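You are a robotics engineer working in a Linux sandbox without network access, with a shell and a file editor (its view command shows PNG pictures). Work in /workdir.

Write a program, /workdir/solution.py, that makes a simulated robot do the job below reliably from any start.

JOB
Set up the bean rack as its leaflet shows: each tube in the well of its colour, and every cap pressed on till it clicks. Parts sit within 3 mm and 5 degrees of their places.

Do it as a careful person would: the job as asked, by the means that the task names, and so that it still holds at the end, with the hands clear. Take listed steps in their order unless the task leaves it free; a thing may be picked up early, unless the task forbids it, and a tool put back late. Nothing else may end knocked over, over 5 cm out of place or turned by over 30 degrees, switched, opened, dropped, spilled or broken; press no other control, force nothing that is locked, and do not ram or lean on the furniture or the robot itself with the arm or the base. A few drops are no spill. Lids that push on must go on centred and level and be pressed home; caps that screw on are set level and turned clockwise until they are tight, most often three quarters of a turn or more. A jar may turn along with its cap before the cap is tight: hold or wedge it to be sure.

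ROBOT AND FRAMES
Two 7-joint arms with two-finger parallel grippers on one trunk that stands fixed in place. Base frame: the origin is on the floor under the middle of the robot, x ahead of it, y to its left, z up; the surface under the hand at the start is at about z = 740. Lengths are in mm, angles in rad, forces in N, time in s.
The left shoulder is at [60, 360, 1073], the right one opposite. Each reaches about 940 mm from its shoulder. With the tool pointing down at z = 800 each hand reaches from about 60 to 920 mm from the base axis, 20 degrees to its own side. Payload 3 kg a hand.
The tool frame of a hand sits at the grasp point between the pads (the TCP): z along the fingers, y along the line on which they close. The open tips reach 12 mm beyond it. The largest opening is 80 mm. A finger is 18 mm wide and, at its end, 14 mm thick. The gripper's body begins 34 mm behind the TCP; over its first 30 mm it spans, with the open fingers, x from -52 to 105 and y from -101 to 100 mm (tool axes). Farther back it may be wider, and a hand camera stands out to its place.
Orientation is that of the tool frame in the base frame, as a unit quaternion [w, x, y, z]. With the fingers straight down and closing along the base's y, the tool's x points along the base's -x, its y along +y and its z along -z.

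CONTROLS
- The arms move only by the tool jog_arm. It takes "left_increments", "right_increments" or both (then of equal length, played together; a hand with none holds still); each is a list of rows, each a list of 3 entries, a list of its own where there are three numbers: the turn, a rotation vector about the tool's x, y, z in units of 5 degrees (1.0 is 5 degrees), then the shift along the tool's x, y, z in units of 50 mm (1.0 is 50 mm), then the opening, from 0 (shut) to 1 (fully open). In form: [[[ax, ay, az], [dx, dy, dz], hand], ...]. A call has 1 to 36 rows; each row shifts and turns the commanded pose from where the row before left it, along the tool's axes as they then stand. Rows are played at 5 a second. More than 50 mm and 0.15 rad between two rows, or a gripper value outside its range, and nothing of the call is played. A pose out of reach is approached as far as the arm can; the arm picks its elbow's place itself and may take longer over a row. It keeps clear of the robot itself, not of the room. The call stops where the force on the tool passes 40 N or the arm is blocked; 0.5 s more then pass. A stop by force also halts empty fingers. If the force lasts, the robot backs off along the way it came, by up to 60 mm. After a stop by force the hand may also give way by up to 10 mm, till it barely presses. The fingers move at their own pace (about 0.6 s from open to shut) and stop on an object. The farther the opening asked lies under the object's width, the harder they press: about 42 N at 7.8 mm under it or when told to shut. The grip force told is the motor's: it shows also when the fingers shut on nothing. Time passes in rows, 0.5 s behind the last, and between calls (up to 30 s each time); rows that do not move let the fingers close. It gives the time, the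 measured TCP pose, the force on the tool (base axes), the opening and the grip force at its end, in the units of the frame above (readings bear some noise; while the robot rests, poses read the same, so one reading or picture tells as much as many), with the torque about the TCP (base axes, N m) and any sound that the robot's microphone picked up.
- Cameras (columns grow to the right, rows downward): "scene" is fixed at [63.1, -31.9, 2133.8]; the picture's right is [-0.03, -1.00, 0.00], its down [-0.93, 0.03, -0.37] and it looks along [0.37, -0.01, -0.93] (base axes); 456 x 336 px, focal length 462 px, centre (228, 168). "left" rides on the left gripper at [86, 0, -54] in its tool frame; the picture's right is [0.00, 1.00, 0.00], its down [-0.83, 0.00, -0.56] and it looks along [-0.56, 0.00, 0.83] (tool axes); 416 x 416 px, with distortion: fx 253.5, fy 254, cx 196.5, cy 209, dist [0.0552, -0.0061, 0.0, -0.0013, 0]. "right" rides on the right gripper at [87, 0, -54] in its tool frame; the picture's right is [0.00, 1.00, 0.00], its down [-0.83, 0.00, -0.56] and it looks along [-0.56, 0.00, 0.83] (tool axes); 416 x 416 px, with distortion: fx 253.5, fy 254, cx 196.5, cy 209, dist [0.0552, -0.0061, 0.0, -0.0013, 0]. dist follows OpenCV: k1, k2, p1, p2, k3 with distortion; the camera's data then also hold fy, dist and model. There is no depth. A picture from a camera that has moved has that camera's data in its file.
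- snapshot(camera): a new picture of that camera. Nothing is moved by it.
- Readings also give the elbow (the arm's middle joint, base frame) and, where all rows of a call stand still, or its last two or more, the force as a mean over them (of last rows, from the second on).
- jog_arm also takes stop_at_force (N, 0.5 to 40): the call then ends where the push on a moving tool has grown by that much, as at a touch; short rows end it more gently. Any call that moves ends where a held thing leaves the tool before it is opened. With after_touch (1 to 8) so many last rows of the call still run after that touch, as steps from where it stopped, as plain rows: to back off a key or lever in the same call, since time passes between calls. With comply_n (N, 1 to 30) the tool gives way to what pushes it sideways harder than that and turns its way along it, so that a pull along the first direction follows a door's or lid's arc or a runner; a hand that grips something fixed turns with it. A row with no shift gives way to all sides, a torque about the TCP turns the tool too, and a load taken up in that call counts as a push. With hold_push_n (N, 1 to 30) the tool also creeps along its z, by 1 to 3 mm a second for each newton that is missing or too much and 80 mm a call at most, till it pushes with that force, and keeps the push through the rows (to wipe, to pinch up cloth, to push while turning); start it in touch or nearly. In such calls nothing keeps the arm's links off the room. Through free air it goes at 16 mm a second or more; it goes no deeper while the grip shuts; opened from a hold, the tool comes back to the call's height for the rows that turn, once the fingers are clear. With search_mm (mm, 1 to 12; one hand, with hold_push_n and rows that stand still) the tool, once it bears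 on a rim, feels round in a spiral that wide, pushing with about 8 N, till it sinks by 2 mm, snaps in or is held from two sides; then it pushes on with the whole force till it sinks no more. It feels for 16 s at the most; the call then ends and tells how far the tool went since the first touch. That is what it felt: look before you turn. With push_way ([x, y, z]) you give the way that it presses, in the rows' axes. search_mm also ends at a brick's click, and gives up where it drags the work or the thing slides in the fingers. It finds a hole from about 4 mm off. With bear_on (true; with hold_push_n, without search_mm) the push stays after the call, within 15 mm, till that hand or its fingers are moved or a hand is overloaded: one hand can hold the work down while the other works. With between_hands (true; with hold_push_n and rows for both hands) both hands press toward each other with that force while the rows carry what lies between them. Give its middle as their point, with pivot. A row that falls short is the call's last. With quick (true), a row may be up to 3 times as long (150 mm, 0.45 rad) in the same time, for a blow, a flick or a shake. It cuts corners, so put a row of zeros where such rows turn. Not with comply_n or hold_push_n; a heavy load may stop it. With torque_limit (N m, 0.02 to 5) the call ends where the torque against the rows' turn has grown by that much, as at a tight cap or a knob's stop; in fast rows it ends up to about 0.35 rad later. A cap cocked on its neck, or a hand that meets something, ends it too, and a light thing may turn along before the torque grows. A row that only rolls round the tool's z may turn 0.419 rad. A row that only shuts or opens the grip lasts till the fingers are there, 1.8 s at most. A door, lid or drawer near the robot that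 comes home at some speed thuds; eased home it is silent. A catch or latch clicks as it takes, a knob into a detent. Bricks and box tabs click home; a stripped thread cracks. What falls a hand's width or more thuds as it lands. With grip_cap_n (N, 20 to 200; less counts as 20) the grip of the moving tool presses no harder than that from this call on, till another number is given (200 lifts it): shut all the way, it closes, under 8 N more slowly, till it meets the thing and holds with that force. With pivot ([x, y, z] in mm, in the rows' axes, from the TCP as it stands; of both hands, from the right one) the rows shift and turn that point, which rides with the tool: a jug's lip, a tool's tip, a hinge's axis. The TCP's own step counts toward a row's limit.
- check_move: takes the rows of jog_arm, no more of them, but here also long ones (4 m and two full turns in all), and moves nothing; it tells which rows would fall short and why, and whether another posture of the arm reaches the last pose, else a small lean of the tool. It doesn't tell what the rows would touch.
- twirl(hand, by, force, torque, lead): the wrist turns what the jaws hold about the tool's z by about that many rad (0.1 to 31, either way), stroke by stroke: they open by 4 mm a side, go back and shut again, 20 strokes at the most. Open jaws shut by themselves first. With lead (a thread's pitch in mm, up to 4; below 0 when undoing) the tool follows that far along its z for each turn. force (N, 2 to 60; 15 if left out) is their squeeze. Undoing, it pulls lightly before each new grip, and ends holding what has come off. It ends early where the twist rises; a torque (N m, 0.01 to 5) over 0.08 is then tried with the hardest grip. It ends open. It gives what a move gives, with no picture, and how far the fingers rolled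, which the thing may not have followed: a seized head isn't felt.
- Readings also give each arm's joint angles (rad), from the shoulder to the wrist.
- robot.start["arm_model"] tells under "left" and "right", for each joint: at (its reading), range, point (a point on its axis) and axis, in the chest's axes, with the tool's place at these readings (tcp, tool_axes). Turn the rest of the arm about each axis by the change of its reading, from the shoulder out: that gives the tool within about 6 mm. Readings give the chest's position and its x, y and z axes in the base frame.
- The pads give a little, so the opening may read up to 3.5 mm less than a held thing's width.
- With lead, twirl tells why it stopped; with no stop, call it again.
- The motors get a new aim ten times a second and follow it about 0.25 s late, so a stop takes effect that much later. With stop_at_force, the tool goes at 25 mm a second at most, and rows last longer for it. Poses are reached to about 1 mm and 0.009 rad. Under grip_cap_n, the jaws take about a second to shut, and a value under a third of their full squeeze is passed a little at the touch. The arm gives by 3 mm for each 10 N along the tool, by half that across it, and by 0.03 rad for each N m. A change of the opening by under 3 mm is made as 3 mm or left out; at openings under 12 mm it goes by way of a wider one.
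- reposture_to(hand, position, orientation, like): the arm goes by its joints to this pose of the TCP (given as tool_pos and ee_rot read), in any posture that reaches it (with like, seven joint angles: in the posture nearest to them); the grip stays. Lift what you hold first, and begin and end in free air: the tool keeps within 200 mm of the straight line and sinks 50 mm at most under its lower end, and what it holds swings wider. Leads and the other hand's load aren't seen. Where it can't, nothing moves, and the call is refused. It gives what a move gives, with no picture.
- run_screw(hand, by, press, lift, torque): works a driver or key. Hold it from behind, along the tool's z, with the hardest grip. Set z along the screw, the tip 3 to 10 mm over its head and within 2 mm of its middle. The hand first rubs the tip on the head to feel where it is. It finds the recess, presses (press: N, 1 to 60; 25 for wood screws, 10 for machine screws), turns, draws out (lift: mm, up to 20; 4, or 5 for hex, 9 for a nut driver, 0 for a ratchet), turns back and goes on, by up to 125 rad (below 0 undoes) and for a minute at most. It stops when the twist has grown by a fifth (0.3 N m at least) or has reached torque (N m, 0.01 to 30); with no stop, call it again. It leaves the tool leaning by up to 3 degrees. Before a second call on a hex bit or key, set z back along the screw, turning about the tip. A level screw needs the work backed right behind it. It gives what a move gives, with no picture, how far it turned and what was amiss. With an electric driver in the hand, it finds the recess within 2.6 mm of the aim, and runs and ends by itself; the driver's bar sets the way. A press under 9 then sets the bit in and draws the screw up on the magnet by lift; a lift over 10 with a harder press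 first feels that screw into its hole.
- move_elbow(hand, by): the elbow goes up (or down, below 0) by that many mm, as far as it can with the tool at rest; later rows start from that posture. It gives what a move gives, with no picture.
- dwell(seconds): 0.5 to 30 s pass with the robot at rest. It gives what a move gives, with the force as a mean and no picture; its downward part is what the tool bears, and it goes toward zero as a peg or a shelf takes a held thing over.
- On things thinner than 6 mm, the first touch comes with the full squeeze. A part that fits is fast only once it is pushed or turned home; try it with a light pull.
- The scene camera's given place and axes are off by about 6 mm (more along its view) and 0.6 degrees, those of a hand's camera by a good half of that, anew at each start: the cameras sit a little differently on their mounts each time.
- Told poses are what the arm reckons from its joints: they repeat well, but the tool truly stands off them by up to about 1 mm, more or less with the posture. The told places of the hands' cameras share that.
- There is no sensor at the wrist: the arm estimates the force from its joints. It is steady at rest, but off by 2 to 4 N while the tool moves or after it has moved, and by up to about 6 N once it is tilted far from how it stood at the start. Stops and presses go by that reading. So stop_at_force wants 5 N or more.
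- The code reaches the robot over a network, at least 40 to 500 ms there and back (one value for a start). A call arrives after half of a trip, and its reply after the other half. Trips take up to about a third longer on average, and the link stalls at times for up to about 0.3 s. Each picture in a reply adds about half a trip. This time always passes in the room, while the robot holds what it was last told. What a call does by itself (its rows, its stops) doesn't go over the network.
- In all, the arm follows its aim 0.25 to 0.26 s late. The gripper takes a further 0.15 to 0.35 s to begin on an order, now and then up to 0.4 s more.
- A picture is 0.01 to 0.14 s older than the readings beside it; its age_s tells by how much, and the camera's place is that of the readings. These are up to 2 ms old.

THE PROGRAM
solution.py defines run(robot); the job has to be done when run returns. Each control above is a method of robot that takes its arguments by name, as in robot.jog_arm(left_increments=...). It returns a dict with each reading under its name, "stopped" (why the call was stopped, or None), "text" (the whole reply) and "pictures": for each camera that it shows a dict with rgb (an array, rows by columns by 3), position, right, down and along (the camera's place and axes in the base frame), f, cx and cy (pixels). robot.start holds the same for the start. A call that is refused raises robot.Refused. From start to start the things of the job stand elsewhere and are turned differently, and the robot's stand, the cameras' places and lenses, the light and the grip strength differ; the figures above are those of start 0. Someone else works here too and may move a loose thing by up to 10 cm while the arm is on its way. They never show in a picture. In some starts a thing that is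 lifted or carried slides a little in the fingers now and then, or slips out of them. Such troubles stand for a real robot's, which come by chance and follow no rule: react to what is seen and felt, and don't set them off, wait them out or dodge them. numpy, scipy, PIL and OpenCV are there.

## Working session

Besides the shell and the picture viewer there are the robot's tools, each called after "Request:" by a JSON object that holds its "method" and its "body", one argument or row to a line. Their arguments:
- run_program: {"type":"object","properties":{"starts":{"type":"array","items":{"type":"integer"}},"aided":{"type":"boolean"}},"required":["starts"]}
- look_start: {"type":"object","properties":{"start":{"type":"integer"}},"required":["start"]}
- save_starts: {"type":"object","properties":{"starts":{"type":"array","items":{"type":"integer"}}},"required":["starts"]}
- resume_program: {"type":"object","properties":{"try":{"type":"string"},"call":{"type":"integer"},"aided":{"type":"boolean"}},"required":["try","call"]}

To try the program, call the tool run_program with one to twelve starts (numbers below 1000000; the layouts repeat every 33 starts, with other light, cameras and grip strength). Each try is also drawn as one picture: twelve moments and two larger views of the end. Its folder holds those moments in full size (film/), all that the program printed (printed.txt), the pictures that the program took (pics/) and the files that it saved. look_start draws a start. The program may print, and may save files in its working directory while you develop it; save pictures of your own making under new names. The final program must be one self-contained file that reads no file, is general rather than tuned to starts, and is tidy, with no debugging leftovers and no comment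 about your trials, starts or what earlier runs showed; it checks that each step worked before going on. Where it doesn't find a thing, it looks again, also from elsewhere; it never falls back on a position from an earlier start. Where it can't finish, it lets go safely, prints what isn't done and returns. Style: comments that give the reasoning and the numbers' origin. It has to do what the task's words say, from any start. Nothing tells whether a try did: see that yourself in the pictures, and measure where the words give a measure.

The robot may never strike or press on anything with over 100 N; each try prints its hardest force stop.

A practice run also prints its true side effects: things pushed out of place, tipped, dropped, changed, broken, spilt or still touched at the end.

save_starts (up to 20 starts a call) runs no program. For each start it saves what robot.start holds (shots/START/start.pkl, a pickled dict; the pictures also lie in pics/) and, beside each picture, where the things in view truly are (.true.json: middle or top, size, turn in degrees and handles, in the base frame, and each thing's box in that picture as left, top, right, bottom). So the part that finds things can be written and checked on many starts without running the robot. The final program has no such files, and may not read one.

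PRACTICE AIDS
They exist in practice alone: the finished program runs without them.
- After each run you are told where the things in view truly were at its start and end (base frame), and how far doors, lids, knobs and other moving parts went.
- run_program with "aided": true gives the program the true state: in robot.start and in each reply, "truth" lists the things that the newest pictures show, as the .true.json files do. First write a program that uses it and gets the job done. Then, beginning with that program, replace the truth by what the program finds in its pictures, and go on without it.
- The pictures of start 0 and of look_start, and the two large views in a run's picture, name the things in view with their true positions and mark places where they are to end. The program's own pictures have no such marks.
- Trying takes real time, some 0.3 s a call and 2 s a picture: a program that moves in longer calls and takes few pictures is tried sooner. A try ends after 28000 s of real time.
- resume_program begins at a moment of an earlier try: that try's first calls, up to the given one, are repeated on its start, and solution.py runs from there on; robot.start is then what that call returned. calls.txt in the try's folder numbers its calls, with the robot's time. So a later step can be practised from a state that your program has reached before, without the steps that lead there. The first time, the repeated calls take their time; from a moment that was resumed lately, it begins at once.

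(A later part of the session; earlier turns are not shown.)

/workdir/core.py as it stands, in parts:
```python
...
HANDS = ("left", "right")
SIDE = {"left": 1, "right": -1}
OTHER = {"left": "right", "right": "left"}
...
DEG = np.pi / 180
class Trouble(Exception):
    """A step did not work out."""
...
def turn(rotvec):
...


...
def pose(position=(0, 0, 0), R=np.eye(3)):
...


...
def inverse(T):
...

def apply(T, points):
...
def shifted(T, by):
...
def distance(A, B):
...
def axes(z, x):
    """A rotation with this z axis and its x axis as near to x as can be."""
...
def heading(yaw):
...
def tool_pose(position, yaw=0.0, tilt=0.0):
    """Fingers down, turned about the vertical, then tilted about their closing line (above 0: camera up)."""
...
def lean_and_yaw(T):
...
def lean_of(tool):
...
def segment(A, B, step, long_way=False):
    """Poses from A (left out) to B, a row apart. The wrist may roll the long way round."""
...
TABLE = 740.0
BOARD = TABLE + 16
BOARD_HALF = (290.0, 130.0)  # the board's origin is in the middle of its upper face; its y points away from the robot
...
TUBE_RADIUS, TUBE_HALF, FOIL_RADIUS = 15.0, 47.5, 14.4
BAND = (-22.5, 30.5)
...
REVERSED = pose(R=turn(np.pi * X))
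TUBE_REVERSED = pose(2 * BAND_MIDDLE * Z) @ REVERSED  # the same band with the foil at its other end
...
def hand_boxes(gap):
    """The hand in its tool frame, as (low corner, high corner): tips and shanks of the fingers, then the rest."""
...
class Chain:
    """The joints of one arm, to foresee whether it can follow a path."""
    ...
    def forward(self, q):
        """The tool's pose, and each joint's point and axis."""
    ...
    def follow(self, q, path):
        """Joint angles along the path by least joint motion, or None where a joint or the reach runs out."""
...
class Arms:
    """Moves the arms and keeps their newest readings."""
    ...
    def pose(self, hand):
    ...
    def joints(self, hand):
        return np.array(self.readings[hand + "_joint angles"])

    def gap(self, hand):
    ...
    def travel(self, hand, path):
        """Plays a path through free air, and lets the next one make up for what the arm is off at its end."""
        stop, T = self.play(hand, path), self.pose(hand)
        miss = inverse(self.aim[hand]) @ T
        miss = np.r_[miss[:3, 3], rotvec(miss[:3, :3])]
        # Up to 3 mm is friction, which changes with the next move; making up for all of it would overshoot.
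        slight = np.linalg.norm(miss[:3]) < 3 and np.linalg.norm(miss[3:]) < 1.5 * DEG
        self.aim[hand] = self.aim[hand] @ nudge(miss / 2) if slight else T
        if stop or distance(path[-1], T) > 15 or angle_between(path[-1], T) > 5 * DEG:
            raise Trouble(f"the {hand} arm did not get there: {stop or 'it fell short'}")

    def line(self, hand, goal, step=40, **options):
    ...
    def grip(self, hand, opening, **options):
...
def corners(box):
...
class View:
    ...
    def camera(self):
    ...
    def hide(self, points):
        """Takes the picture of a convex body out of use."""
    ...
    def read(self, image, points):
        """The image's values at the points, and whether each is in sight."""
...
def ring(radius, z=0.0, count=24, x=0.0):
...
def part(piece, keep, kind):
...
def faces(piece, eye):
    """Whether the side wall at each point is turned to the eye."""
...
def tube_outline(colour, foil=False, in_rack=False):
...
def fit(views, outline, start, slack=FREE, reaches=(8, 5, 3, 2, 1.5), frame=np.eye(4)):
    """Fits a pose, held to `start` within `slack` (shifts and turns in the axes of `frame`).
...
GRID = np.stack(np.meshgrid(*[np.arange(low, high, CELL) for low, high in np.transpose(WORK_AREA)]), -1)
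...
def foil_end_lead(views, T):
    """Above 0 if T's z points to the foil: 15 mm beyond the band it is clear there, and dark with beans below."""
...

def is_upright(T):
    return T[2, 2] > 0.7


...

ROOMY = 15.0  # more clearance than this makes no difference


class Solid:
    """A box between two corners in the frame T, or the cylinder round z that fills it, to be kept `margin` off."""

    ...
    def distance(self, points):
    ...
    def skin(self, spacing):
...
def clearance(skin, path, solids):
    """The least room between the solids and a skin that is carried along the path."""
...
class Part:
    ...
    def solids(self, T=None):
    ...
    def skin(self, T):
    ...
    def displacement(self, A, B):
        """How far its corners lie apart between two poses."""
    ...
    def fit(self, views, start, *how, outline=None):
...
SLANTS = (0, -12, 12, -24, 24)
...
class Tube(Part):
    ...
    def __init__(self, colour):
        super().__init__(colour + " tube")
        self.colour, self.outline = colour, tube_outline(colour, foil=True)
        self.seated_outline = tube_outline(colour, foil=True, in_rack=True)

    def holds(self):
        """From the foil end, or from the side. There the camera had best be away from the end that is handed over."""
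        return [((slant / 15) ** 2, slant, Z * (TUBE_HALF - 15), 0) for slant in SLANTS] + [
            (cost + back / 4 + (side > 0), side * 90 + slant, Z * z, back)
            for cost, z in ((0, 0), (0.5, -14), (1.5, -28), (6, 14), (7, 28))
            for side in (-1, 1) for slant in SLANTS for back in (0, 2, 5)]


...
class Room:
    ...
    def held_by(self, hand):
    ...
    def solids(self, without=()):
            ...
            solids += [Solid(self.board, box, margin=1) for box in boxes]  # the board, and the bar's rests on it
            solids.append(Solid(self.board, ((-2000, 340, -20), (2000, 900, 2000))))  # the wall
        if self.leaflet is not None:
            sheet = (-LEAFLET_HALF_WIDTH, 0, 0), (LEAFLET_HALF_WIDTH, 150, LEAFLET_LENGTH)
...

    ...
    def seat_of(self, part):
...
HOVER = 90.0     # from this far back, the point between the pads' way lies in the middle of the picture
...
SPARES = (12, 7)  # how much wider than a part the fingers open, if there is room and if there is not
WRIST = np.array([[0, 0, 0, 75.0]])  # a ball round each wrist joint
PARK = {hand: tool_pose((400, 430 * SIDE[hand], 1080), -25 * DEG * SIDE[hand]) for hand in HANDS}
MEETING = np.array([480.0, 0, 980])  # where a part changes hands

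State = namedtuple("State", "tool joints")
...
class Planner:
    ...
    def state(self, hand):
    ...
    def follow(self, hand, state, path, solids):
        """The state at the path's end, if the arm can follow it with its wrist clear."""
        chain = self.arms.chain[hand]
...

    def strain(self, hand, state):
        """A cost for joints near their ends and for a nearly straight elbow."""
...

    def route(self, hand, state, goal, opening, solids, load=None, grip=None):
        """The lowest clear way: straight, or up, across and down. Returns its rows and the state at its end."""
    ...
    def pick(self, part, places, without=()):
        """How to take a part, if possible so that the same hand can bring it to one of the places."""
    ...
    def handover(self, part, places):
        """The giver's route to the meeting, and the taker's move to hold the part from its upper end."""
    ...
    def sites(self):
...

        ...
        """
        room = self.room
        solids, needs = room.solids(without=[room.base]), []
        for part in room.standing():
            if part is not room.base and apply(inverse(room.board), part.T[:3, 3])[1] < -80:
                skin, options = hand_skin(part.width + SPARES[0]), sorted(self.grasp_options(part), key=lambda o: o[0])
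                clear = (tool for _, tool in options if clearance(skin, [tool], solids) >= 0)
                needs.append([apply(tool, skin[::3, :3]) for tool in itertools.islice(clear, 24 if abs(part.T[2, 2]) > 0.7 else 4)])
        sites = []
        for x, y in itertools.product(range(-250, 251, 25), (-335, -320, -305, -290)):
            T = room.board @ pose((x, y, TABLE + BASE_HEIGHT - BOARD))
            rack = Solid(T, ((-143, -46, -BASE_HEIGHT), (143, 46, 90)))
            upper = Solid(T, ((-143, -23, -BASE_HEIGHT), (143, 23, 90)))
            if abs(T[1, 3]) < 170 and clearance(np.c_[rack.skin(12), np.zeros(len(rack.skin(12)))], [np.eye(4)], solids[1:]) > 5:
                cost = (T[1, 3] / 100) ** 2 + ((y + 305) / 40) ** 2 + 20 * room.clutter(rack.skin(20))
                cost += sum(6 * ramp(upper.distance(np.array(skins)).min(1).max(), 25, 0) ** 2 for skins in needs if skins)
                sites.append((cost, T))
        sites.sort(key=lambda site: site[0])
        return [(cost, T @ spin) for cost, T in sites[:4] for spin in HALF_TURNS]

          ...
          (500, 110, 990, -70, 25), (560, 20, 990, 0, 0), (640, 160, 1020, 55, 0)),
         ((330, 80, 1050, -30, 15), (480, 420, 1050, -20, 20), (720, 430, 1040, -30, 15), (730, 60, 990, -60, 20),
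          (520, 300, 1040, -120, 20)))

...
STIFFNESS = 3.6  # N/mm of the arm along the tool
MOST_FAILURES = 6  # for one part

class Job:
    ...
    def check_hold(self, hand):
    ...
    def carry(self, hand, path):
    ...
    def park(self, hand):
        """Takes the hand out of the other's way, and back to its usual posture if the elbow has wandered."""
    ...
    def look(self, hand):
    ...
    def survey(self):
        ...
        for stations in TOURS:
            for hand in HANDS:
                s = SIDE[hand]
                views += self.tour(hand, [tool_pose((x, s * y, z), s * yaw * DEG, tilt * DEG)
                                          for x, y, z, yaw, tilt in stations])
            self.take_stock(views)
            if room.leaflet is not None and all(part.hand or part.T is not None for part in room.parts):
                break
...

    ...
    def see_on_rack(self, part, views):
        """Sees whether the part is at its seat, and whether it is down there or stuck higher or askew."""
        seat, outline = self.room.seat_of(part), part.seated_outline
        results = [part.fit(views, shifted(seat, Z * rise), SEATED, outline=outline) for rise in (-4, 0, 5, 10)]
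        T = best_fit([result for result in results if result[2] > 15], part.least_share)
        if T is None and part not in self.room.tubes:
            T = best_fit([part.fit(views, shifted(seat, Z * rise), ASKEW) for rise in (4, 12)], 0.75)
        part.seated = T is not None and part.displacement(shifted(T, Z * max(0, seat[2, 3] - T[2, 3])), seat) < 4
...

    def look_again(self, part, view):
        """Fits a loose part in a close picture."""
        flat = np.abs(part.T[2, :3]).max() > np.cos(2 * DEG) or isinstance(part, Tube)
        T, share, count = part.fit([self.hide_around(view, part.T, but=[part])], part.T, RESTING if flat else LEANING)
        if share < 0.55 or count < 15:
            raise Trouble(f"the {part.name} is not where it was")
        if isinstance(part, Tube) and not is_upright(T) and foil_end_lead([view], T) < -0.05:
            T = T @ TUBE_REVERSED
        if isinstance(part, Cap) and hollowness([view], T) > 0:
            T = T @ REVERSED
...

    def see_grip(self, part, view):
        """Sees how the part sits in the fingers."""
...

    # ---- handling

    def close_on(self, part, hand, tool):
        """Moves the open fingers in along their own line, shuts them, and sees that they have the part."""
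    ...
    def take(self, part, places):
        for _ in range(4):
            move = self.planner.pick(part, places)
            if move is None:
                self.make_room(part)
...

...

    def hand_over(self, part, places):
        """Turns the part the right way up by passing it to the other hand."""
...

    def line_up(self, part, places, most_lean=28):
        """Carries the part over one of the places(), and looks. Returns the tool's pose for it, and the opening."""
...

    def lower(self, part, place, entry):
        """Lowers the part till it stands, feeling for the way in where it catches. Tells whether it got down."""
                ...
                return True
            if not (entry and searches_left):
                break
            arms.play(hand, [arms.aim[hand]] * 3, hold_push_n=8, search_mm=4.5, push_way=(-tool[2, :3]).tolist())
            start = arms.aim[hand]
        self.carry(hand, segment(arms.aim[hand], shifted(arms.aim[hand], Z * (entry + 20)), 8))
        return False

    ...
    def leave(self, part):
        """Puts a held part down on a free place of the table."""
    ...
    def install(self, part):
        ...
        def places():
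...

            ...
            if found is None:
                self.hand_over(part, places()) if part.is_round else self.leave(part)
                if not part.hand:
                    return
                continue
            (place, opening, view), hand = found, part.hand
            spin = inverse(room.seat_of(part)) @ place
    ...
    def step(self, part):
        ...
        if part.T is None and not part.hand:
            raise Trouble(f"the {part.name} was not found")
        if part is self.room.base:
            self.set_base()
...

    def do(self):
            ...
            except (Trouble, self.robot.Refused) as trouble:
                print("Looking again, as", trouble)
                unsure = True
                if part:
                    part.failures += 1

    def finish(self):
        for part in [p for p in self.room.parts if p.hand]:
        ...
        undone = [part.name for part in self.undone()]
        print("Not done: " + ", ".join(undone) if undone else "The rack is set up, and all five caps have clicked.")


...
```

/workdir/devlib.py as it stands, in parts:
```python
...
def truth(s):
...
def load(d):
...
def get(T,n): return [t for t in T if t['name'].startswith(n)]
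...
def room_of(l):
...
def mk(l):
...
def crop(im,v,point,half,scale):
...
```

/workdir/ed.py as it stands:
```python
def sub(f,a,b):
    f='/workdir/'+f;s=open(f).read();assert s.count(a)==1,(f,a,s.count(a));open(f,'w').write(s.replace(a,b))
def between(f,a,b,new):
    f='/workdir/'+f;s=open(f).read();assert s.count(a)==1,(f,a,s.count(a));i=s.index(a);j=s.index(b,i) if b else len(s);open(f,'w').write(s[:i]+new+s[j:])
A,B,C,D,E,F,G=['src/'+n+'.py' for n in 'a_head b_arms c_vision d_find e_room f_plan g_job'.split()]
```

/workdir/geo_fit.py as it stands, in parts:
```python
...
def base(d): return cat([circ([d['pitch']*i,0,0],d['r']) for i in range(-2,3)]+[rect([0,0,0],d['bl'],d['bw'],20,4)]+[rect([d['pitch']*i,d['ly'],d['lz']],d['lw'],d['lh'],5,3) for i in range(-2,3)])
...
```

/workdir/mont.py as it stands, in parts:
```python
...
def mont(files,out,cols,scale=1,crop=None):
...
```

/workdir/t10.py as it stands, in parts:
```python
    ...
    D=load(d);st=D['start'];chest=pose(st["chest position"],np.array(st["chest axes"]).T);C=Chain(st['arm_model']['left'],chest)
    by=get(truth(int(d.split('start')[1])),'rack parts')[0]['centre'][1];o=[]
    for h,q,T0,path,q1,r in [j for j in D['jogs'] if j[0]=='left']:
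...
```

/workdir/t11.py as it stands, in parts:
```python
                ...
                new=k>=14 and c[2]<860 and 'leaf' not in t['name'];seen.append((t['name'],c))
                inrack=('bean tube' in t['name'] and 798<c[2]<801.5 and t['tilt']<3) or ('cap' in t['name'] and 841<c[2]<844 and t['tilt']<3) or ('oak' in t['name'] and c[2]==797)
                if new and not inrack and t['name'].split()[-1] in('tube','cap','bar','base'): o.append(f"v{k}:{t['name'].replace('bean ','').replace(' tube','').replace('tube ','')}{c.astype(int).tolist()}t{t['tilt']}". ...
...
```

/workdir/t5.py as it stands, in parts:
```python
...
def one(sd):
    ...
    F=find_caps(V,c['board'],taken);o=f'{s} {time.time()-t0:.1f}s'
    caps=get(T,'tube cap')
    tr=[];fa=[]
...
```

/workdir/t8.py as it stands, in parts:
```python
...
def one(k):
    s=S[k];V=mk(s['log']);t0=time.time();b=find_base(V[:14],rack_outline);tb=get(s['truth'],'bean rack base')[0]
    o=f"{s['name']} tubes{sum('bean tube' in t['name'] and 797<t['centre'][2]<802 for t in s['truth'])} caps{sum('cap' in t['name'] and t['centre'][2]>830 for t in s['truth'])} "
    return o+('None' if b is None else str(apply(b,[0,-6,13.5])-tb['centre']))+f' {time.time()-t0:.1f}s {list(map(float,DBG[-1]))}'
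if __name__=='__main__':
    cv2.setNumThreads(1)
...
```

```bash
cd /workdir && cat > t.py <<'E'
import pickle,numpy as np
R=pickle.load(open('data/prof.pkl','rb'));A=np.array([r[1] for r in R]);N=np.array([r[0] for r in R])
for name,c in (('r',[0]),('b',[1]),('rb',[0,1])):
  for a,b,c0,c1 in ((13,18,1,7),(14,19,1,7),(10,18,1,6),(14,20,2,12),(14,19,0,0)):
    P=A[:,:,c].mean(2);d=P[...,a:b].mean(-1)-(P[...,c0:c1].mean(-1) if c1 else 0);x=d[:,0]-d[:,1];k=np.argsort(x)[:5]
    print(name,a,b,c0,c1,f"med {np.median(x):.2f}",' '.join(f"{N[i]}:{x[i]:.2f}" for i in k))
E
python3 t.py
```

```text
r 13 18 1 7 med 0.19 53r:-0.38 72y14:-0.23 75y14:-0.18 35y:-0.09 42y:-0.07
r 14 19 1 7 med 0.25 53r:-0.39 72y14:-0.24 75y14:-0.17 42y:-0.04 35y:-0.04
r 10 18 1 6 med 0.14 53r:-0.41 72y14:-0.32 75y14:-0.27 35y:-0.16 68y14:-0.15
r 14 20 2 12 med 0.24 53r:-0.24 77g29:-0.13 72y14:-0.04 77g57:-0.02 75y14:0.02
r 14 19 0 0 med 0.28 77g57:-0.24 77g29:-0.21 53p:0.02 46b:0.09 42r:0.10
b 13 18 1 7 med 0.24 53r:-0.62 66p14:-0.21 53p:-0.18 69p14:-0.16 66p29:-0.07
b 14 19 1 7 med 0.24 53r:-0.64 66p14:-0.20 69p14:-0.17 53p:-0.15 66p29:-0.05
b 10 18 1 6 med 0.24 53r:-0.51 66p14:-0.26 53p:-0.22 69p14:-0.21 36p:-0.14
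b 14 20 2 12 med 0.18 53r:-0.58 66p14:-0.07 69p14:-0.06 77g29:-0.04 46b:0.00
b 14 19 0 0 med 0.16 53r:-0.40 53p:-0.17 77g29:-0.05 46b:-0.01 42r:0.04
rb 13 18 1 7 med 0.16 53r:-0.50 53p:-0.08 66p14:-0.02 69p14:0.02 66p29:0.06
rb 14 19 1 7 med 0.18 53r:-0.51 53p:-0.03 69p14:-0.00 66p14:0.00 77g29:0.04
rb 10 18 1 6 med 0.13 53r:-0.46 53p:-0.10 66p14:-0.08 36p:-0.02 69p14:-0.02
rb 14 20 2 12 med 0.21 53r:-0.41 77g29:-0.08 69p14:0.03 69y41:0.04 77g57:0.06
rb 14 19 0 0 med 0.21 53r:-0.13 77g29:-0.13 53p:-0.08 77g57:-0.03 46b:0.04
```

```bash
cd /workdir && cat > t.py <<'E'
from devlib import *
from mont import mont
ims=[[],[],[]]
for d in sorted(glob.glob('runs/017_*')):
    L=load(d)['log']
    for i,l in enumerate(L):
        if l['tag']=='hand_over' and L[i-1]['tag']!='hand_over' and L[i+1]['tag']=='hand_over':
            r=room_of(l);u=r.held_by(l['hand'])
            if u in r.tubes:
                T=l['tool']@u.grip
                for k in (0,1,2):
                    v=mk(L[i+k]);im=v.rgb[...,::-1].astype(np.uint8)
                    if k==0: ims[k].append(cv2.resize(im[150:416,70:330],(130,133)))
                    elif k==1: ims[k].append(cv2.resize(crop(im,v,apply(T,Z*25),55,1),(130,130)))
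                    else: ims[k].append(cv2.resize(im[176:416,77:317],(130,130)))
n=len(ims[0]);mont(sum(ims,[]),'m.png',n,1)
E
OMP_NUM_THREADS=1 python3 t.py
```

```text
(no output)
```

View /workdir/m.png

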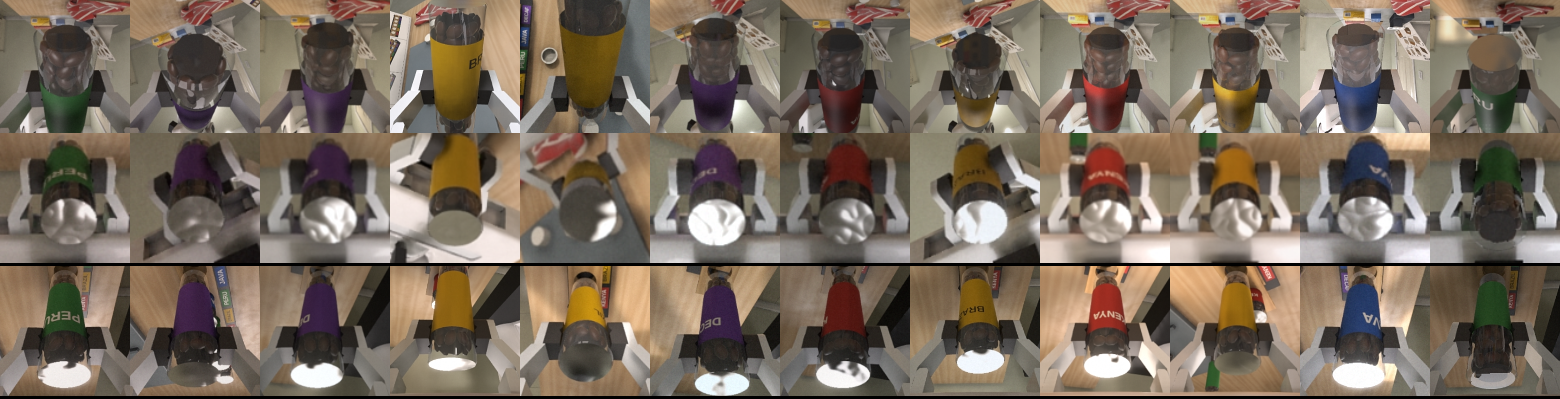

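```bash
cd /workdir && mkdir -p bak && cp -r src bak/src_ctx4 && cat > t.py <<'E'
from ed import *
# --- room: side wall
sub(E,'''            solids.append(Solid(self.board, ((-2000, 340, -20), (2000, 900, 2000))))  # the wall
''','''            solids.append(Solid(self.board, ((-2000, 340, -20), (2000, 900, 2000))))  # the wall behind the table
            solids += [Solid(pose(self.board[:3, 3]), box) for box in LEFT_WALL]
''')
sub(E,'''ROOMY = 15.0  # more clearance than this makes no difference
''','''ROOMY = 15.0  # more clearance than this makes no difference
# The wall at the table's left end, its window's frame and the sill, in base axes from the board's middle.
LEFT_WALL = (((-2000, 560, -800), (2000, 900, 2000)), ((-2000, 535, 200), (-60, 900, 2000)),
             ((-2000, 480, 200), (-60, 900, 260)))
''')
sub(E,'''        """From the foil end, or from the side. There the camera had best be away from the end that is handed over."""
        return [((slant / 15) ** 2, slant, Z * (TUBE_HALF - 15), 0) for slant in SLANTS] + [
''','''        """From an end, or from the side. There the camera had best be away from the end that is handed over."""
        return [((slant / 15) ** 2, 90 - 90 * end + slant, Z * end * (TUBE_HALF - 15), 0)
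                for end in (1, -1) for slant in SLANTS] + [
''')
# --- planner
sub(F,'''WRIST = np.array([[0, 0, 0, 75.0]])  # a ball round each wrist joint
PARK = {hand: tool_pose((400, 430 * SIDE[hand], 1080), -25 * DEG * SIDE[hand]) for hand in HANDS}
''','''BALL = np.array([[0, 0, 0, 75.0]])  # encloses the arm round its elbow, forearm and wrist joints
# Here the upper arm stands upright, so the joints can go back to their usual angles with the elbow at rest.
PARK = {hand: tool_pose((590, 360 * SIDE[hand], 1120), -70 * DEG * SIDE[hand]) for hand in HANDS}
''')
between(F,'''        """The state at the path's end, if the arm can follow it with its wrist clear."""''','''    def strain''','''        """The state at the path's end, if the arm can follow it and keeps clear itself."""
        chain = self.arms.chain[hand]
        track = chain.follow(state.joints, path)
        if track is None:
            return None

        def room(track):
            joints = [chain.forward(q)[1] for q in track]
            return clearance(BALL, [pose(p) for j in joints for p in (j[3], (j[3] + j[5]) / 2, j[5], j[6])], solids)

        least = room(track[::-3])  # an arm that is too near already may still move away
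        return State(path[-1], track[-1]) if least > 0 or least > room([state.joints]) - 3 else None

''')
# --- job
sub(G,'''         ((330, 80, 1050, -30, 15), (480, 420, 1050, -20, 20), (720, 430, 1040, -30, 15), (730, 60, 990, -60, 20),
          (520, 300, 1040, -120, 20)))''','''         ((330, 80, 1050, -30, 15), (480, 330, 1060, 20, 20), (720, 330, 1050, 30, 15), (730, 60, 990, -60, 20),
          (520, 300, 1040, -120, 20)))''')
between(G,'''        def hand_over''' [4:],'''    def line_up''','''    def see_offer(self, part, taker):
        """Sees the part in the giver's fingers with the taker's camera. Tells whether its upper end comes first."""
        arms, giver, view = self.arms, part.hand, self.look(taker)
        for box in hand_boxes(arms.gap(giver))[:4]:
            view.hide(apply(arms.pose(giver), corners(box)))
        part.T = arms.pose(giver) @ part.grip
        if isinstance(part, Tube) and not shows_foil(view, part.T):
            part.grip = part.grip @ TUBE_REVERSED
            return False
        T, share, _ = part.fit([view], part.T, (1.5, 1.5, 1.5, DEG, DEG, DEG), (4, 3, 2, 1.5))
        part.T = T if share > 0.5 else part.T
        return True

    def hand_over(self, part, places):
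        """Turns the part the right way up by passing it to the other hand. Tells whether there was a way."""
        arms, giver, taker = self.arms, part.hand, OTHER[part.hand]
        for _ in range(3):
            self.park(taker)
            move = self.planner.handover(part, places)
            if move is None:
                break
            planned = part.grip
            self.carry(giver, move.route[0])
            self.see_grip(part, self.look(giver))
            if part.displacement(planned, part.grip) > 6:
                continue
            grasp = inverse(arms.aim[giver] @ planned) @ move.tool
            arms.opening[taker] = move.opening
            self.carry(taker, move.route[1])
            if self.see_offer(part, taker):
                part.grip, part.hand = self.close_on(part, taker, part.T @ grasp), taker
                arms.grip(giver, part.width + SPARES[0])
                self.carry(giver, segment(arms.aim[giver], arms.aim[giver] @ pose(-Z * HOVER), 20))
                self.check_hold(taker)
                self.park(giver)
                return True
        return False

''')
sub(G,'''                self.hand_over(part, places()) if part.is_round else self.leave(part)
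                if not part.hand:
                    return
                continue
''','''                if part.is_round and self.hand_over(part, places()):
                    continue
                return self.leave(part)  # where it has room, it can be taken in a better way
''')
sub(G,'''        for _ in range(4):
            move = self.planner.pick(part, places)
''','''        for hand in HANDS:
            if abs(self.arms.joints(hand)[2]) > 1:  # the upper arm has twisted, bit by bit
                self.park(hand)
        for _ in range(4):
            move = self.planner.pick(part, places)
''')
sub(G,'''        if isinstance(part, Tube) and not is_upright(T) and foil_end_lead([view], T) < -0.05:
            T = T @ TUBE_REVERSED
''','')
sub(D,'''def is_upright(T):''','''def shows_foil(view, T):
    """Whether the end that T's z points to is the foil: that shines, while the bottom is as dark as the beans."""
    end = view.read(view.light, apply(T, np.vstack([ring(radius, TUBE_HALF)[0] for radius in (3, 6, 9)])))[0]
    wall = ring(TUBE_RADIUS, BAND[1] + 4)
    beans = view.read(view.light, apply(T, wall[0][faces(wall, inverse(T)[:3] @ view.camera[:, 3])]))[0]
    return len(beans) == 0 or np.percentile(end, 85) - np.percentile(beans, 30) > 0.4


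def is_upright(T):''')
E
python3 t.py && cat > t.py <<'E'
from devlib import *
for d in sorted(glob.glob('runs/01[4-7]_*')):
    try: L=load(d)['log']
    except Exception: continue
    for i,l in enumerate(L[:-1]):
        if l['tag']=='hand_over' and L[i-1]['tag']!='hand_over' and L[i+1]['tag']=='hand_over':
            r=room_of(L[i+1]);u=r.held_by(l['hand'])
            if u in r.tubes:
                T=l['tool']@u.grip;view=mk(L[i+1])
                end = view.read(view.light, apply(T, np.vstack([ring(radius, TUBE_HALF)[0] for radius in (3, 6, 9)])))[0]
                wall = ring(TUBE_RADIUS, BAND[1] + 4)
                beans = view.read(view.light, apply(T, wall[0][faces(wall, inverse(T)[:3] @ view.camera[:, 3])]))[0]
                print(d[-2:],u.colour,len(beans),f"{np.percentile(end,85)-np.percentile(beans,30):.2f} {np.exp(np.percentile(end,85)):.0f}",end=' | ')
E
OMP_NUM_THREADS=1 python3 t.py
```

```text
t0 green 10 1.46 244 | t1 purple 10 1.69 259 | 66 green 10 1.43 154 | 66 purple 10 1.07 122 | 67 purple 10 1.63 261 | 68 yellow 11 0.78 127 | 69 yellow 10 0.18 78 | 69 purple 10 1.53 262 | 71 red 10 1.68 201 | 72 yellow 10 1.46 251 | 75 red 10 1.26 210 | 75 yellow 10 1.37 217 | 76 blue 10 1.47 197 | 77 green 10 0.20 55 | 
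```

```bash
cd /workdir && sed -i 's/(3, 6, 9)/(3, 6, 9, 11)/; s/end,85/end,96/g; s/beans,30/beans,15/' t.py && OMP_NUM_THREADS=1 python3 t.py
```

```text
t0 green 10 1.56 261 | t1 purple 10 1.88 262 | 66 green 10 1.90 214 | 66 purple 10 1.33 145 | 67 purple 10 1.71 262 | 68 yellow 11 0.86 130 | 69 yellow 10 0.73 132 | 69 purple 10 1.63 263 | 71 red 10 2.04 232 | 72 yellow 10 1.55 252 | 75 red 10 1.51 262 | 75 yellow 10 1.57 248 | 76 blue 10 1.82 262 | 77 green 10 0.29 58 | 
```

```bash
cd /workdir && cat > t.py <<'E'
from ed import *
sub(D,'for radius in (3, 6, 9)])))[0]','for radius in (3, 6, 9, 11)])))[0]')
sub(D,'np.percentile(end, 85) - np.percentile(beans, 30) > 0.4','np.percentile(end, 96) - np.percentile(beans, 15) > 0.45')
sub(G,'''        if isinstance(part, Tube) and not shows_foil(view, part.T):
            part.grip = part.grip @ TUBE_REVERSED
            return False
''','''        if isinstance(part, Tube) and not part.turned and not shows_foil(view, part.T):
            part.grip, part.turned = part.grip @ TUBE_REVERSED, True  # just once, as foil may mirror something dark
            return False
''')
sub(E,'''        self.colour, self.outline = colour, tube_outline(colour, foil=True)
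''','''        self.colour, self.outline, self.turned = colour, tube_outline(colour, foil=True), False
''')
sub(D,'''def is_upright(T):''','''def stands_on_its_foil(views, colour, seat):
    """Whether the tube in the rack is upside down, which puts the upper edge of its band 8 mm lower."""
    def edge(eye):
        return tube_outline(colour, in_rack=True)(eye)[2:]

    (_, upright, _), (_, reversed_, count) = (
        fit(views, edge, shifted(seat, -Z * drop), (0.8, 0.8, 1, DEG, DEG, DEG), (3, 2, 1.5)) for drop in (0, sum(BAND)))
    return count > 5 and reversed_ > upright + 0.45


def is_upright(T):''')
sub(G,'''        seat, outline = self.room.seat_of(part), part.seated_outline
''','''        seat, outline = self.room.seat_of(part), part.seated_outline
        if isinstance(part, Tube) and stands_on_its_foil(views, part.colour, seat):
            part.T, part.seated, part.turned = seat @ REVERSED, False, True
            return
''')
sub(G,'''        """Fits a loose part in a close picture."""
''','''        """Fits a loose part in a close picture."""
        if isinstance(part, Tube) and self.room.bar.seated and distance(part.T, self.room.seat_of(part)) < 10:
            return  # the rack hides much of it, but holds it in place
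''')
# lowering
sub(G,'''            if not (entry and searches_left):
                break
            arms.play(hand, [arms.aim[hand]] * 3, hold_push_n=8, search_mm=4.5, push_way=(-tool[2, :3]).tolist())
            start = arms.aim[hand]
''','''            if entry and searches_left:  # else just go on: under a heavy load, the force reading can fake a touch
                arms.play(hand, [arms.aim[hand]] * 3, hold_push_n=8, search_mm=4.5, push_way=(-tool[2, :3]).tolist())
            start = arms.aim[hand]
''')
# seat
between(G,'''        room = self.room
        if isinstance(part, Cap):
            under, outline, slack''','''    # ---- handling''','''        room = self.room
        if isinstance(part, Cap):
            under, outline, slack = part.tube, part.tube.seated_outline, (4, 4, 1, DEG, DEG, DEG)
        else:
            under, slack = room.base, (4, 4, 1, 0.1 * DEG, 0.1 * DEG, DEG)
            outline = rack_outline if room.bar.seated else base_outline
            for tube in [tube for tube in room.tubes if tube.seated]:
                view.hide(tube.skin(tube.T))
        self.hide_around(view, room.seat_of(part), but=[under, room.bar] if room.bar.seated else [under])
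        T, share, count = under.fit([view], under.T, slack, (5, 3, 2, 1.5), outline=outline)
        if count < 15:
            return  # hidden, so the last sight of it has to do; lowering feels whether that was right
        if share < 0.38:
            raise Trouble(f"the seat of the {part.name} is not where it was")
        under.T = T

''')
sub(G,'''                return self.leave(part)  # where it has room, it can be taken in a better way
''','''                part.failures += 1
                return self.leave(part)  # where it has room, it can be taken in a better way
''')
sub(G,'''            raise Trouble(f"the {part.name} was not found")
''','''            part.failures += 2
            raise Trouble(f"the {part.name} was not found")
''')
sub(G,'MOST_FAILURES = 6  # for one part','MOST_FAILURES = 9  # for one part')
E
python3 t.py && cat > sim.py <<'E'
# offline: run the job's logic on true layouts, with kinematics only
from devlib import *
from multiprocessing import Pool
import traceback,io,contextlib
def true_room(room,s):
    T=truth(s);tt=get(T,'rack parts')[0]
    room.board=pose((*tt['centre'][:2],BOARD),turn(Z*tt['yaw']*DEG))
    tl=get(T,'bean rack leaf')
    room.leaflet=pose((*tl[0]['centre'][:2],TABLE),turn(Z*tl[0]['yaw']*DEG))@pose((0,-96,0)) if tl else room.board@pose((280,160,-16))
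    room.wood=np.ones(GRID.shape[:2],np.float32)
    t=get(T,'bean rack base')[0];R=turn(Z*t['yaw']*DEG)
    if t['tilt']: R=turn(Y*t['tilt']*DEG)@R
    room.base.T=pose(t['centre'],R)@pose((0,6,-13.5))
    t=get(T,'oak')[0];room.bar.T=pose(t['centre'],turn(Z*t['yaw']*DEG))@pose(Z*5)
    for u in room.tubes:
        t=get(T,u.colour+' bean')[0];u.T=pose(t['centre'],axes(heading((t['yaw']-90+180*(s>=33))*DEG),Z) if t['tilt']>45 else np.eye(3))
    for u,t in zip(room.caps,get(T,'tube cap')):
        R=np.eye(3)
        if t['tilt']>150: R=turn(np.pi*X)
        elif t['tilt']>10:
            l=apply(inverse(room.board),t['centre']);k=(np.abs(l[:2])-BOARD_HALF).argmax();o=room.board[:3,k]*np.sign(l[k])
            R=axes(Z+np.tan(t['tilt']*DEG)*o,o)
        u.T=pose(t['centre'],R)
class Fake:
    class Refused(Exception): pass
    def __init__(s,start): s.start=start
def desc(tool):
    l,y=lean_and_yaw(tool);return f"y{y/DEG:.0f}l{lean_of(tool)/DEG:.0f}"
class SimArms(Arms):
    def pose(s,h): return s.aim[h] if hasattr(s,'aim') else Arms.pose(s,h)
    def play(s,h,path,**o):
        C=s.chain[h];q=s.joints(h);tr=C.follow(q,path)
        if tr is None:
            s.out.append('<short>');C2=Chain.__new__(Chain);C2.__dict__=dict(C.__dict__);C2.range=C.range+[-.09,.09];tr=C2.follow(q,path)
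            if tr is None: return 'fell short'
        s.readings[h+'_joint angles']=tr[-1];s.aim[h]=path[-1]
        if h=='left': s.ymax=max(s.ymax,max(C.forward(x)[1][3,1] for x in tr))
    def reposture(s,h,goal,q):
        s.out.append('R' if distance(goal,s.aim[h])<5 else 'NOPARK');s.aim[h]=goal;s.readings[h+'_joint angles']=q
class SimJob(Job):
    def __init__(s,n):
        Job.__init__(s,Fake(pickle.load(open(f'shots/{n%33}/start.pkl','rb'))));s.arms=SimArms(s.robot);s.planner.arms=s.arms;s.out=s.arms.out=[];s.arms.ymax=0;true_room(s.room,n)
        for h in HANDS: s.park(h)
    def look(s,h): return None
    def check_hold(s,h): pass
    def survey(s): pass
    def check_seats(s): pass
    def look_again(s,p,v): pass
    def see_grip(s,p,v): pass
    def see_seat(s,p,v): pass
    def hide_around(s,v,*a,**k): pass
    def see_offer(s,p,t): p.T=s.arms.pose(p.hand)@p.grip;return True
    def see_on_rack(s,p,v): p.T,p.seated=s.room.seat_of(p),True
    def press(s,h): s.arms.clicked=True
    def close_on(s,p,h,tool):
        if s.arms.line(h,tool,15): raise Trouble('short')
        s.out.append((f"[{desc(s.arms.aim[p.hand])}]" if p.hand else p.name[:3]+':')+h[0].upper()+desc(tool));return inverse(tool)@p.T
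    def release(s,p,o):
        s.out.append('>'+desc(s.arms.aim[p.hand]));return Job.release(s,p,o)
    def leave(s,p):
        s.out.append('LEAVE');Job.leave(s,p);s.out.append(f"@{p.T[0,3]:.0f},{p.T[1,3]:.0f}")
    def make_room(s,p): s.out.append('ROOM('+p.name[:3]+')');Job.make_room(s,p)
def one(n,setup=None):
    t0=time.time();f=io.StringIO();J=SimJob(n)
    if setup: setup(J)
    try:
        with contextlib.redirect_stdout(f): J.do();J.finish()
    except Exception: J.out.append('EXC '+traceback.format_exc()[-500:])
    o=' '.join(J.out);txt=f.getvalue().replace('The rack is set up, and all five caps have clicked.\n','').replace('Looking again, as','')
    txt='|'.join(dict.fromkeys(txt.split('\n')))
    flag='!!' if txt or 'EXC' in o else '!' if any(k in o for k in('LEAVE','ROOM','NOPARK','short')) else ''
    return flag,f"{n}{flag} {time.time()-t0:.0f}s e{J.arms.ymax-J.room.board[1,3]:.0f} {o[:700]} {txt}"
if __name__=='__main__':
    cv2.setNumThreads(1);a=sys.argv[1]
    S=range(33) if a=='all' else [33+s for s in range(33) if any('bean tube' in t['name'] and t['tilt']>45 for t in truth(s))] if a=='rev' else [int(x) for x in a.split(',')]
    R=Pool(2).map(one,S,1);open('data/sim.txt','w').write('\n'.join(r[1] for r in R))
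    for f,r in R:
        if f or len(sys.argv)>2: print(r)
E
OMP_NUM_THREADS=1 timeout 570 python3 sim.py 0,4,12,14,16,25,26,29,31,30 v
```

```text
(no output)
```

```bash
cd /workdir && cat > t.py <<'E'
from sim import *
import cProfile,pstats,signal
def h(*a): raise KeyboardInterrupt
signal.signal(signal.SIGALRM,h);signal.alarm(100)
J=SimJob(int(sys.argv[1]));p=cProfile.Profile()
try: p.runcall(J.do)
except KeyboardInterrupt: pass
print(' '.join(J.out));s=io.StringIO();pstats.Stats(p,stream=s).sort_stats('cumtime').print_stats(16);print('\n'.join(l[:130] for l in s.getvalue().split('\n')[6:26]))
E
OMP_NUM_THREADS=1 python3 t.py 0
```

```text
bas:Ly-91l0 >y-91l0 gui:Ly-91l0 >y-91l0 red:Ly-60l0 >y-91l0 yel:Ly-45l0 >y-91l0 gre:Ly-167l0 [y-100l45]Ry97l52 R >y104l0 blu:Ly-45l0 >y-106l0 pur:Ly-180l12 [y-100l45]Ry97l52 R >y104l12 cap:Ly-45l12 [y0l90]Ry78l90 R >y89l0 cap:Ry60l0 >y104l0 cap:Ry179l19 >y119l12 cap:Ry60l0 >y89l0 cap:Ry75l23 >y74l12
        1    0.000    0.000   23.138   23.138 /workdir/core.py:1752(do)
       12    0.000    0.000   23.138    1.928 /workdir/core.py:1739(step)
       11    0.001    0.000   20.203    1.837 /workdir/core.py:1670(install)
    99/30    0.005    0.000   15.927    0.531 /workdir/core.py:1088(cheapest)
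       12    0.002    0.000   15.817    1.318 /workdir/core.py:1527(take)
       12    0.052    0.004   15.556    1.296 /workdir/core.py:1195(pick)
      258    0.007    0.000   13.317    0.052 /workdir/core.py:1204(work_out)
      502    0.023    0.000   13.117    0.026 /workdir/core.py:1162(reach)
      432    0.043    0.000   10.474    0.024 /workdir/core.py:1138(route)
       84    0.009    0.000    7.991    0.095 /workdir/core.py:1181(put)
      235    0.001    0.000    7.774    0.033 /workdir/core.py:1188(<lambda>)
     1321    0.639    0.000    7.270    0.006 /workdir/core.py:197(follow)
     4831    1.504    0.000    5.741    0.001 /workdir/core.py:901(clearance)
        3    0.003    0.001    4.642    1.547 /workdir/core.py:1572(hand_over)
        3    0.065    0.022    4.442    1.481 /workdir/core.py:1218(handover)
    37476    2.173    0.000    4.409    0.000 /workdir/core.py:187(forward)
```

```bash
cd /workdir && python3 - <<'E'
from ed import *
sub('sim.py','''    def survey(s): pass
''','''    def survey(s):
        s.n=getattr(s,'n',0)+1
        if s.n>2: raise KeyboardInterrupt
''')
sub('sim.py','''    try:
        with contextlib''','''    def h(*a): J.out.append('TIMEOUT');raise KeyboardInterrupt
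    import signal;signal.signal(signal.SIGALRM,h);signal.alarm(130)
    try:
        with contextlib''')
sub('sim.py','''    except Exception: J.out''','''    except KeyboardInterrupt: f.write('ABORT')
    except Exception: J.out''')
between('sim.py','''    R=Pool(2)''',None,'''    for f,r in Pool(2).imap_unordered(one,S,1):
        if f or len(sys.argv)>2: print(r,flush=True)
''')
E
OMP_NUM_THREADS=1 timeout 570 python3 sim.py 4,12,14,16,25,26,29,31,30 v
```

```text
12!! 29s e328 bas:Ly-90l6 >y-90l6 gui:Ly-90l0 >y-90l0 red:Ly-60l0 >y-75l0 ROOM(yel) gre:Ly-45l0 LEAVE >y-45l0 @555,350 yel:Ly87l0 [y-100l45]Ry97l52 >y90l0 R gre:Ly-45l0 >y-90l0 blu:Ly-45l0 >y-90l0 pur:Ly-95l12 LEAVE >y-5l12 @555,450 ROOM(pur) ROOM(pur)  the purple tube is out of reach|ABORT
4!! 31s e369 bas:Ry90l0 >y90l0 gui:Ry90l0 >y90l0 red:Ly-90l0 >y-90l0 yel:Ly-60l0 >y-90l0 gre:Ly-60l0 >y-90l0 blu:Ly-60l0 >y-90l0 pur:Ly-60l0 >y-105l0 cap:Ry180l25 >y120l12 cap:Ry60l0 >y90l0 ROOM(cap) ROOM(cap)  the cap for the green tube is out of reach|ABORT
16! 25s e423 bas:Ly-87l0 >y-90l0 gui:Ry90l0 >y90l0 red:Ly-60l0 >y-105l0 yel:Ry178l24 LEAVE >y88l24 @410,-350 yel:Ry88l12 [y100l45]Ly-70l63 >y-90l0 gre:Ly-75l0 >y-105l0 blu:Ly-75l0 >y-90l0 pur:Ly-174l12 [y-100l45]Ry97l52 R >y120l12 cap:Ry166l25 >y135l12 cap:Ry76l26 >y90l12 cap:Ry60l0 >y105l0 cap:Ry45l0 >y105l0 cap:Ry60l0 >y105l0 
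14! 38s e447 bas:Ly-89l0 >y-89l0 gui:Ly-89l0 >y-89l0 red:Ly-60l0 >y-89l0 ROOM(yel) pur:Ly-60l0 LEAVE >y-60l0 @499,348 yel:Ly178l24 LEAVE >y-2l24 @364,345 yel:Ly-2l12 [y-100l45]Ry97l52 >y91l12 gre:Ly178l0 [y-100l45]Ry97l52 R >y91l0 R blu:Ly179l12 [y-100l45]Ry97l52 R >y91l12 pur:Ly-45l0 >y-104l0 cap:Ry60l0 >y106l0 cap:Ry-179l24 >y106l12 cap:Ry45l0 >y91l0 cap:Ry60l0 >y91l0 cap:Ry60l0 >y91l0 
26!! 30s e320 bas:Ly-90l0 >y-90l0 gui:Ly-90l0 >y-90l0 red:Ly-60l0 >y-90l0 yel:Ly-60l0 >y-90l0 gre:Ly-79l12 [y60l60]Ry104l59 >y105l12 R blu:Ly-45l0 >y-105l0 pur:Ly-103l0 [y-100l45]Ry97l52 >y90l0 cap:Ry45l0 [y120l90]Ly-45l90 R >y-75l0 cap:Ry45l0 [y30l90]Ly-105l90 R >y-105l0 cap:Ly-0l0 LEAVE LEAVE  there is no place to leave the cap for the green tube|ABORT
29! 15s e403 bas:Ly-90l25 >y-90l25 gui:Ly-90l12 >y-90l12 red:Ly-75l0 >y-90l0 yel:Ly-60l0 >y-90l0 gre:Ly-60l0 >y-90l0 blu:Ly-75l0 >y-105l0 pur:Ly-180l12 [y-100l45]Ry97l52 R >y105l12 cap:Ly-13l11 >y-75l24 <short> cap:Ry60l0 >y120l0 cap:Ry166l26 >y120l12 cap:Ry28l28 >y75l12 cap:Ry166l24 >y105l12 
25!! 83s e405 bas:Ry-89l18 >y91l18 gui:Ry91l0 >y91l0 red:Ly-60l0 >y-104l0 ROOM(yel) blu:Ly-45l24 LEAVE >y-45l24 @498,280 yel:Ly-180l24 LEAVE >y-90l24 @362,327 yel:Ly-90l24 LEAVE >y-90l24 @362,327 yel:Ly-90l24 LEAVE >y-90l24 @362,327 yel:Ly-90l24 LEAVE >y-90l24 @362,327 yel:Ly-90l24 LEAVE >y-90l24 @362,327 yel:Ly-90l24 LEAVE >y-90l24 @362,327 yel:Ly-90l24 LEAVE >y-90l24 @362,327 yel:Ly-90l24 LEAVE >y-90l24 @362,327 yel:Ly-90l24 LEAVE >y-90l24 @362,327 gre:Ly-75l0 >y-89l0 blu:Ly-60l0 >y-89l0 pur:Ly-60l0 >y-89l0 cap:Ry30l0 >y76l0 cap:Ry60l0 >y91l0 cap:Ry167l23 >y106l12 cap:Ry75l0 >y106l0 Not done: yellow tube, cap for the yellow tube|
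30! 15s e385 ROOM(bas) blu:Ly-60l0 LEAVE >y-60l0 @518,226 bas:Ly2l5 >y-90l6 gui:Ly-90l0 >y-90l0 red:Ly-180l0 [y-90l45]Ry90l45 R >y90l0 yel:Ly-60l0 >y-90l0 gre:Ly-60l0 >y-90l0 blu:Ly-60l0 >y-90l0 pur:Ry75l0 >y90l0 cap:Ry30l0 >y105l0 cap:Ry45l0 >y90l0 cap:Ry60l0 >y90l0 cap:Ry166l26 >y90l12 cap:Ry30l0 >y90l0 
31!! 130s e395 NOPARK bas:Ry91l0 >y91l0 gui:Ry91l0 >y91l0 red:Ry-178l0 LEAVE >y92l0 @468,-318 red:Ry92l0 LEAVE >y2l0 @469,-368 red:Ry2l0 LEAVE >y2l0 @469,-368 red:Ry2l0 LEAVE >y2l0 @469,-368 red:Ry2l0 LEAVE >y2l0 @469,-368 red:Ry2l0 LEAVE >y2l0 @469,-368 red:Ry2l0 LEAVE >y2l0 @469,-368 red:Ry2l1 LEAVE >y2l0 @469,-368 red:Ry2l3 LEAVE >y2l0 @469,-368 yel:Ry45l12 >y106l12 gre:Ry3l0 TIMEOUT ABORT
```

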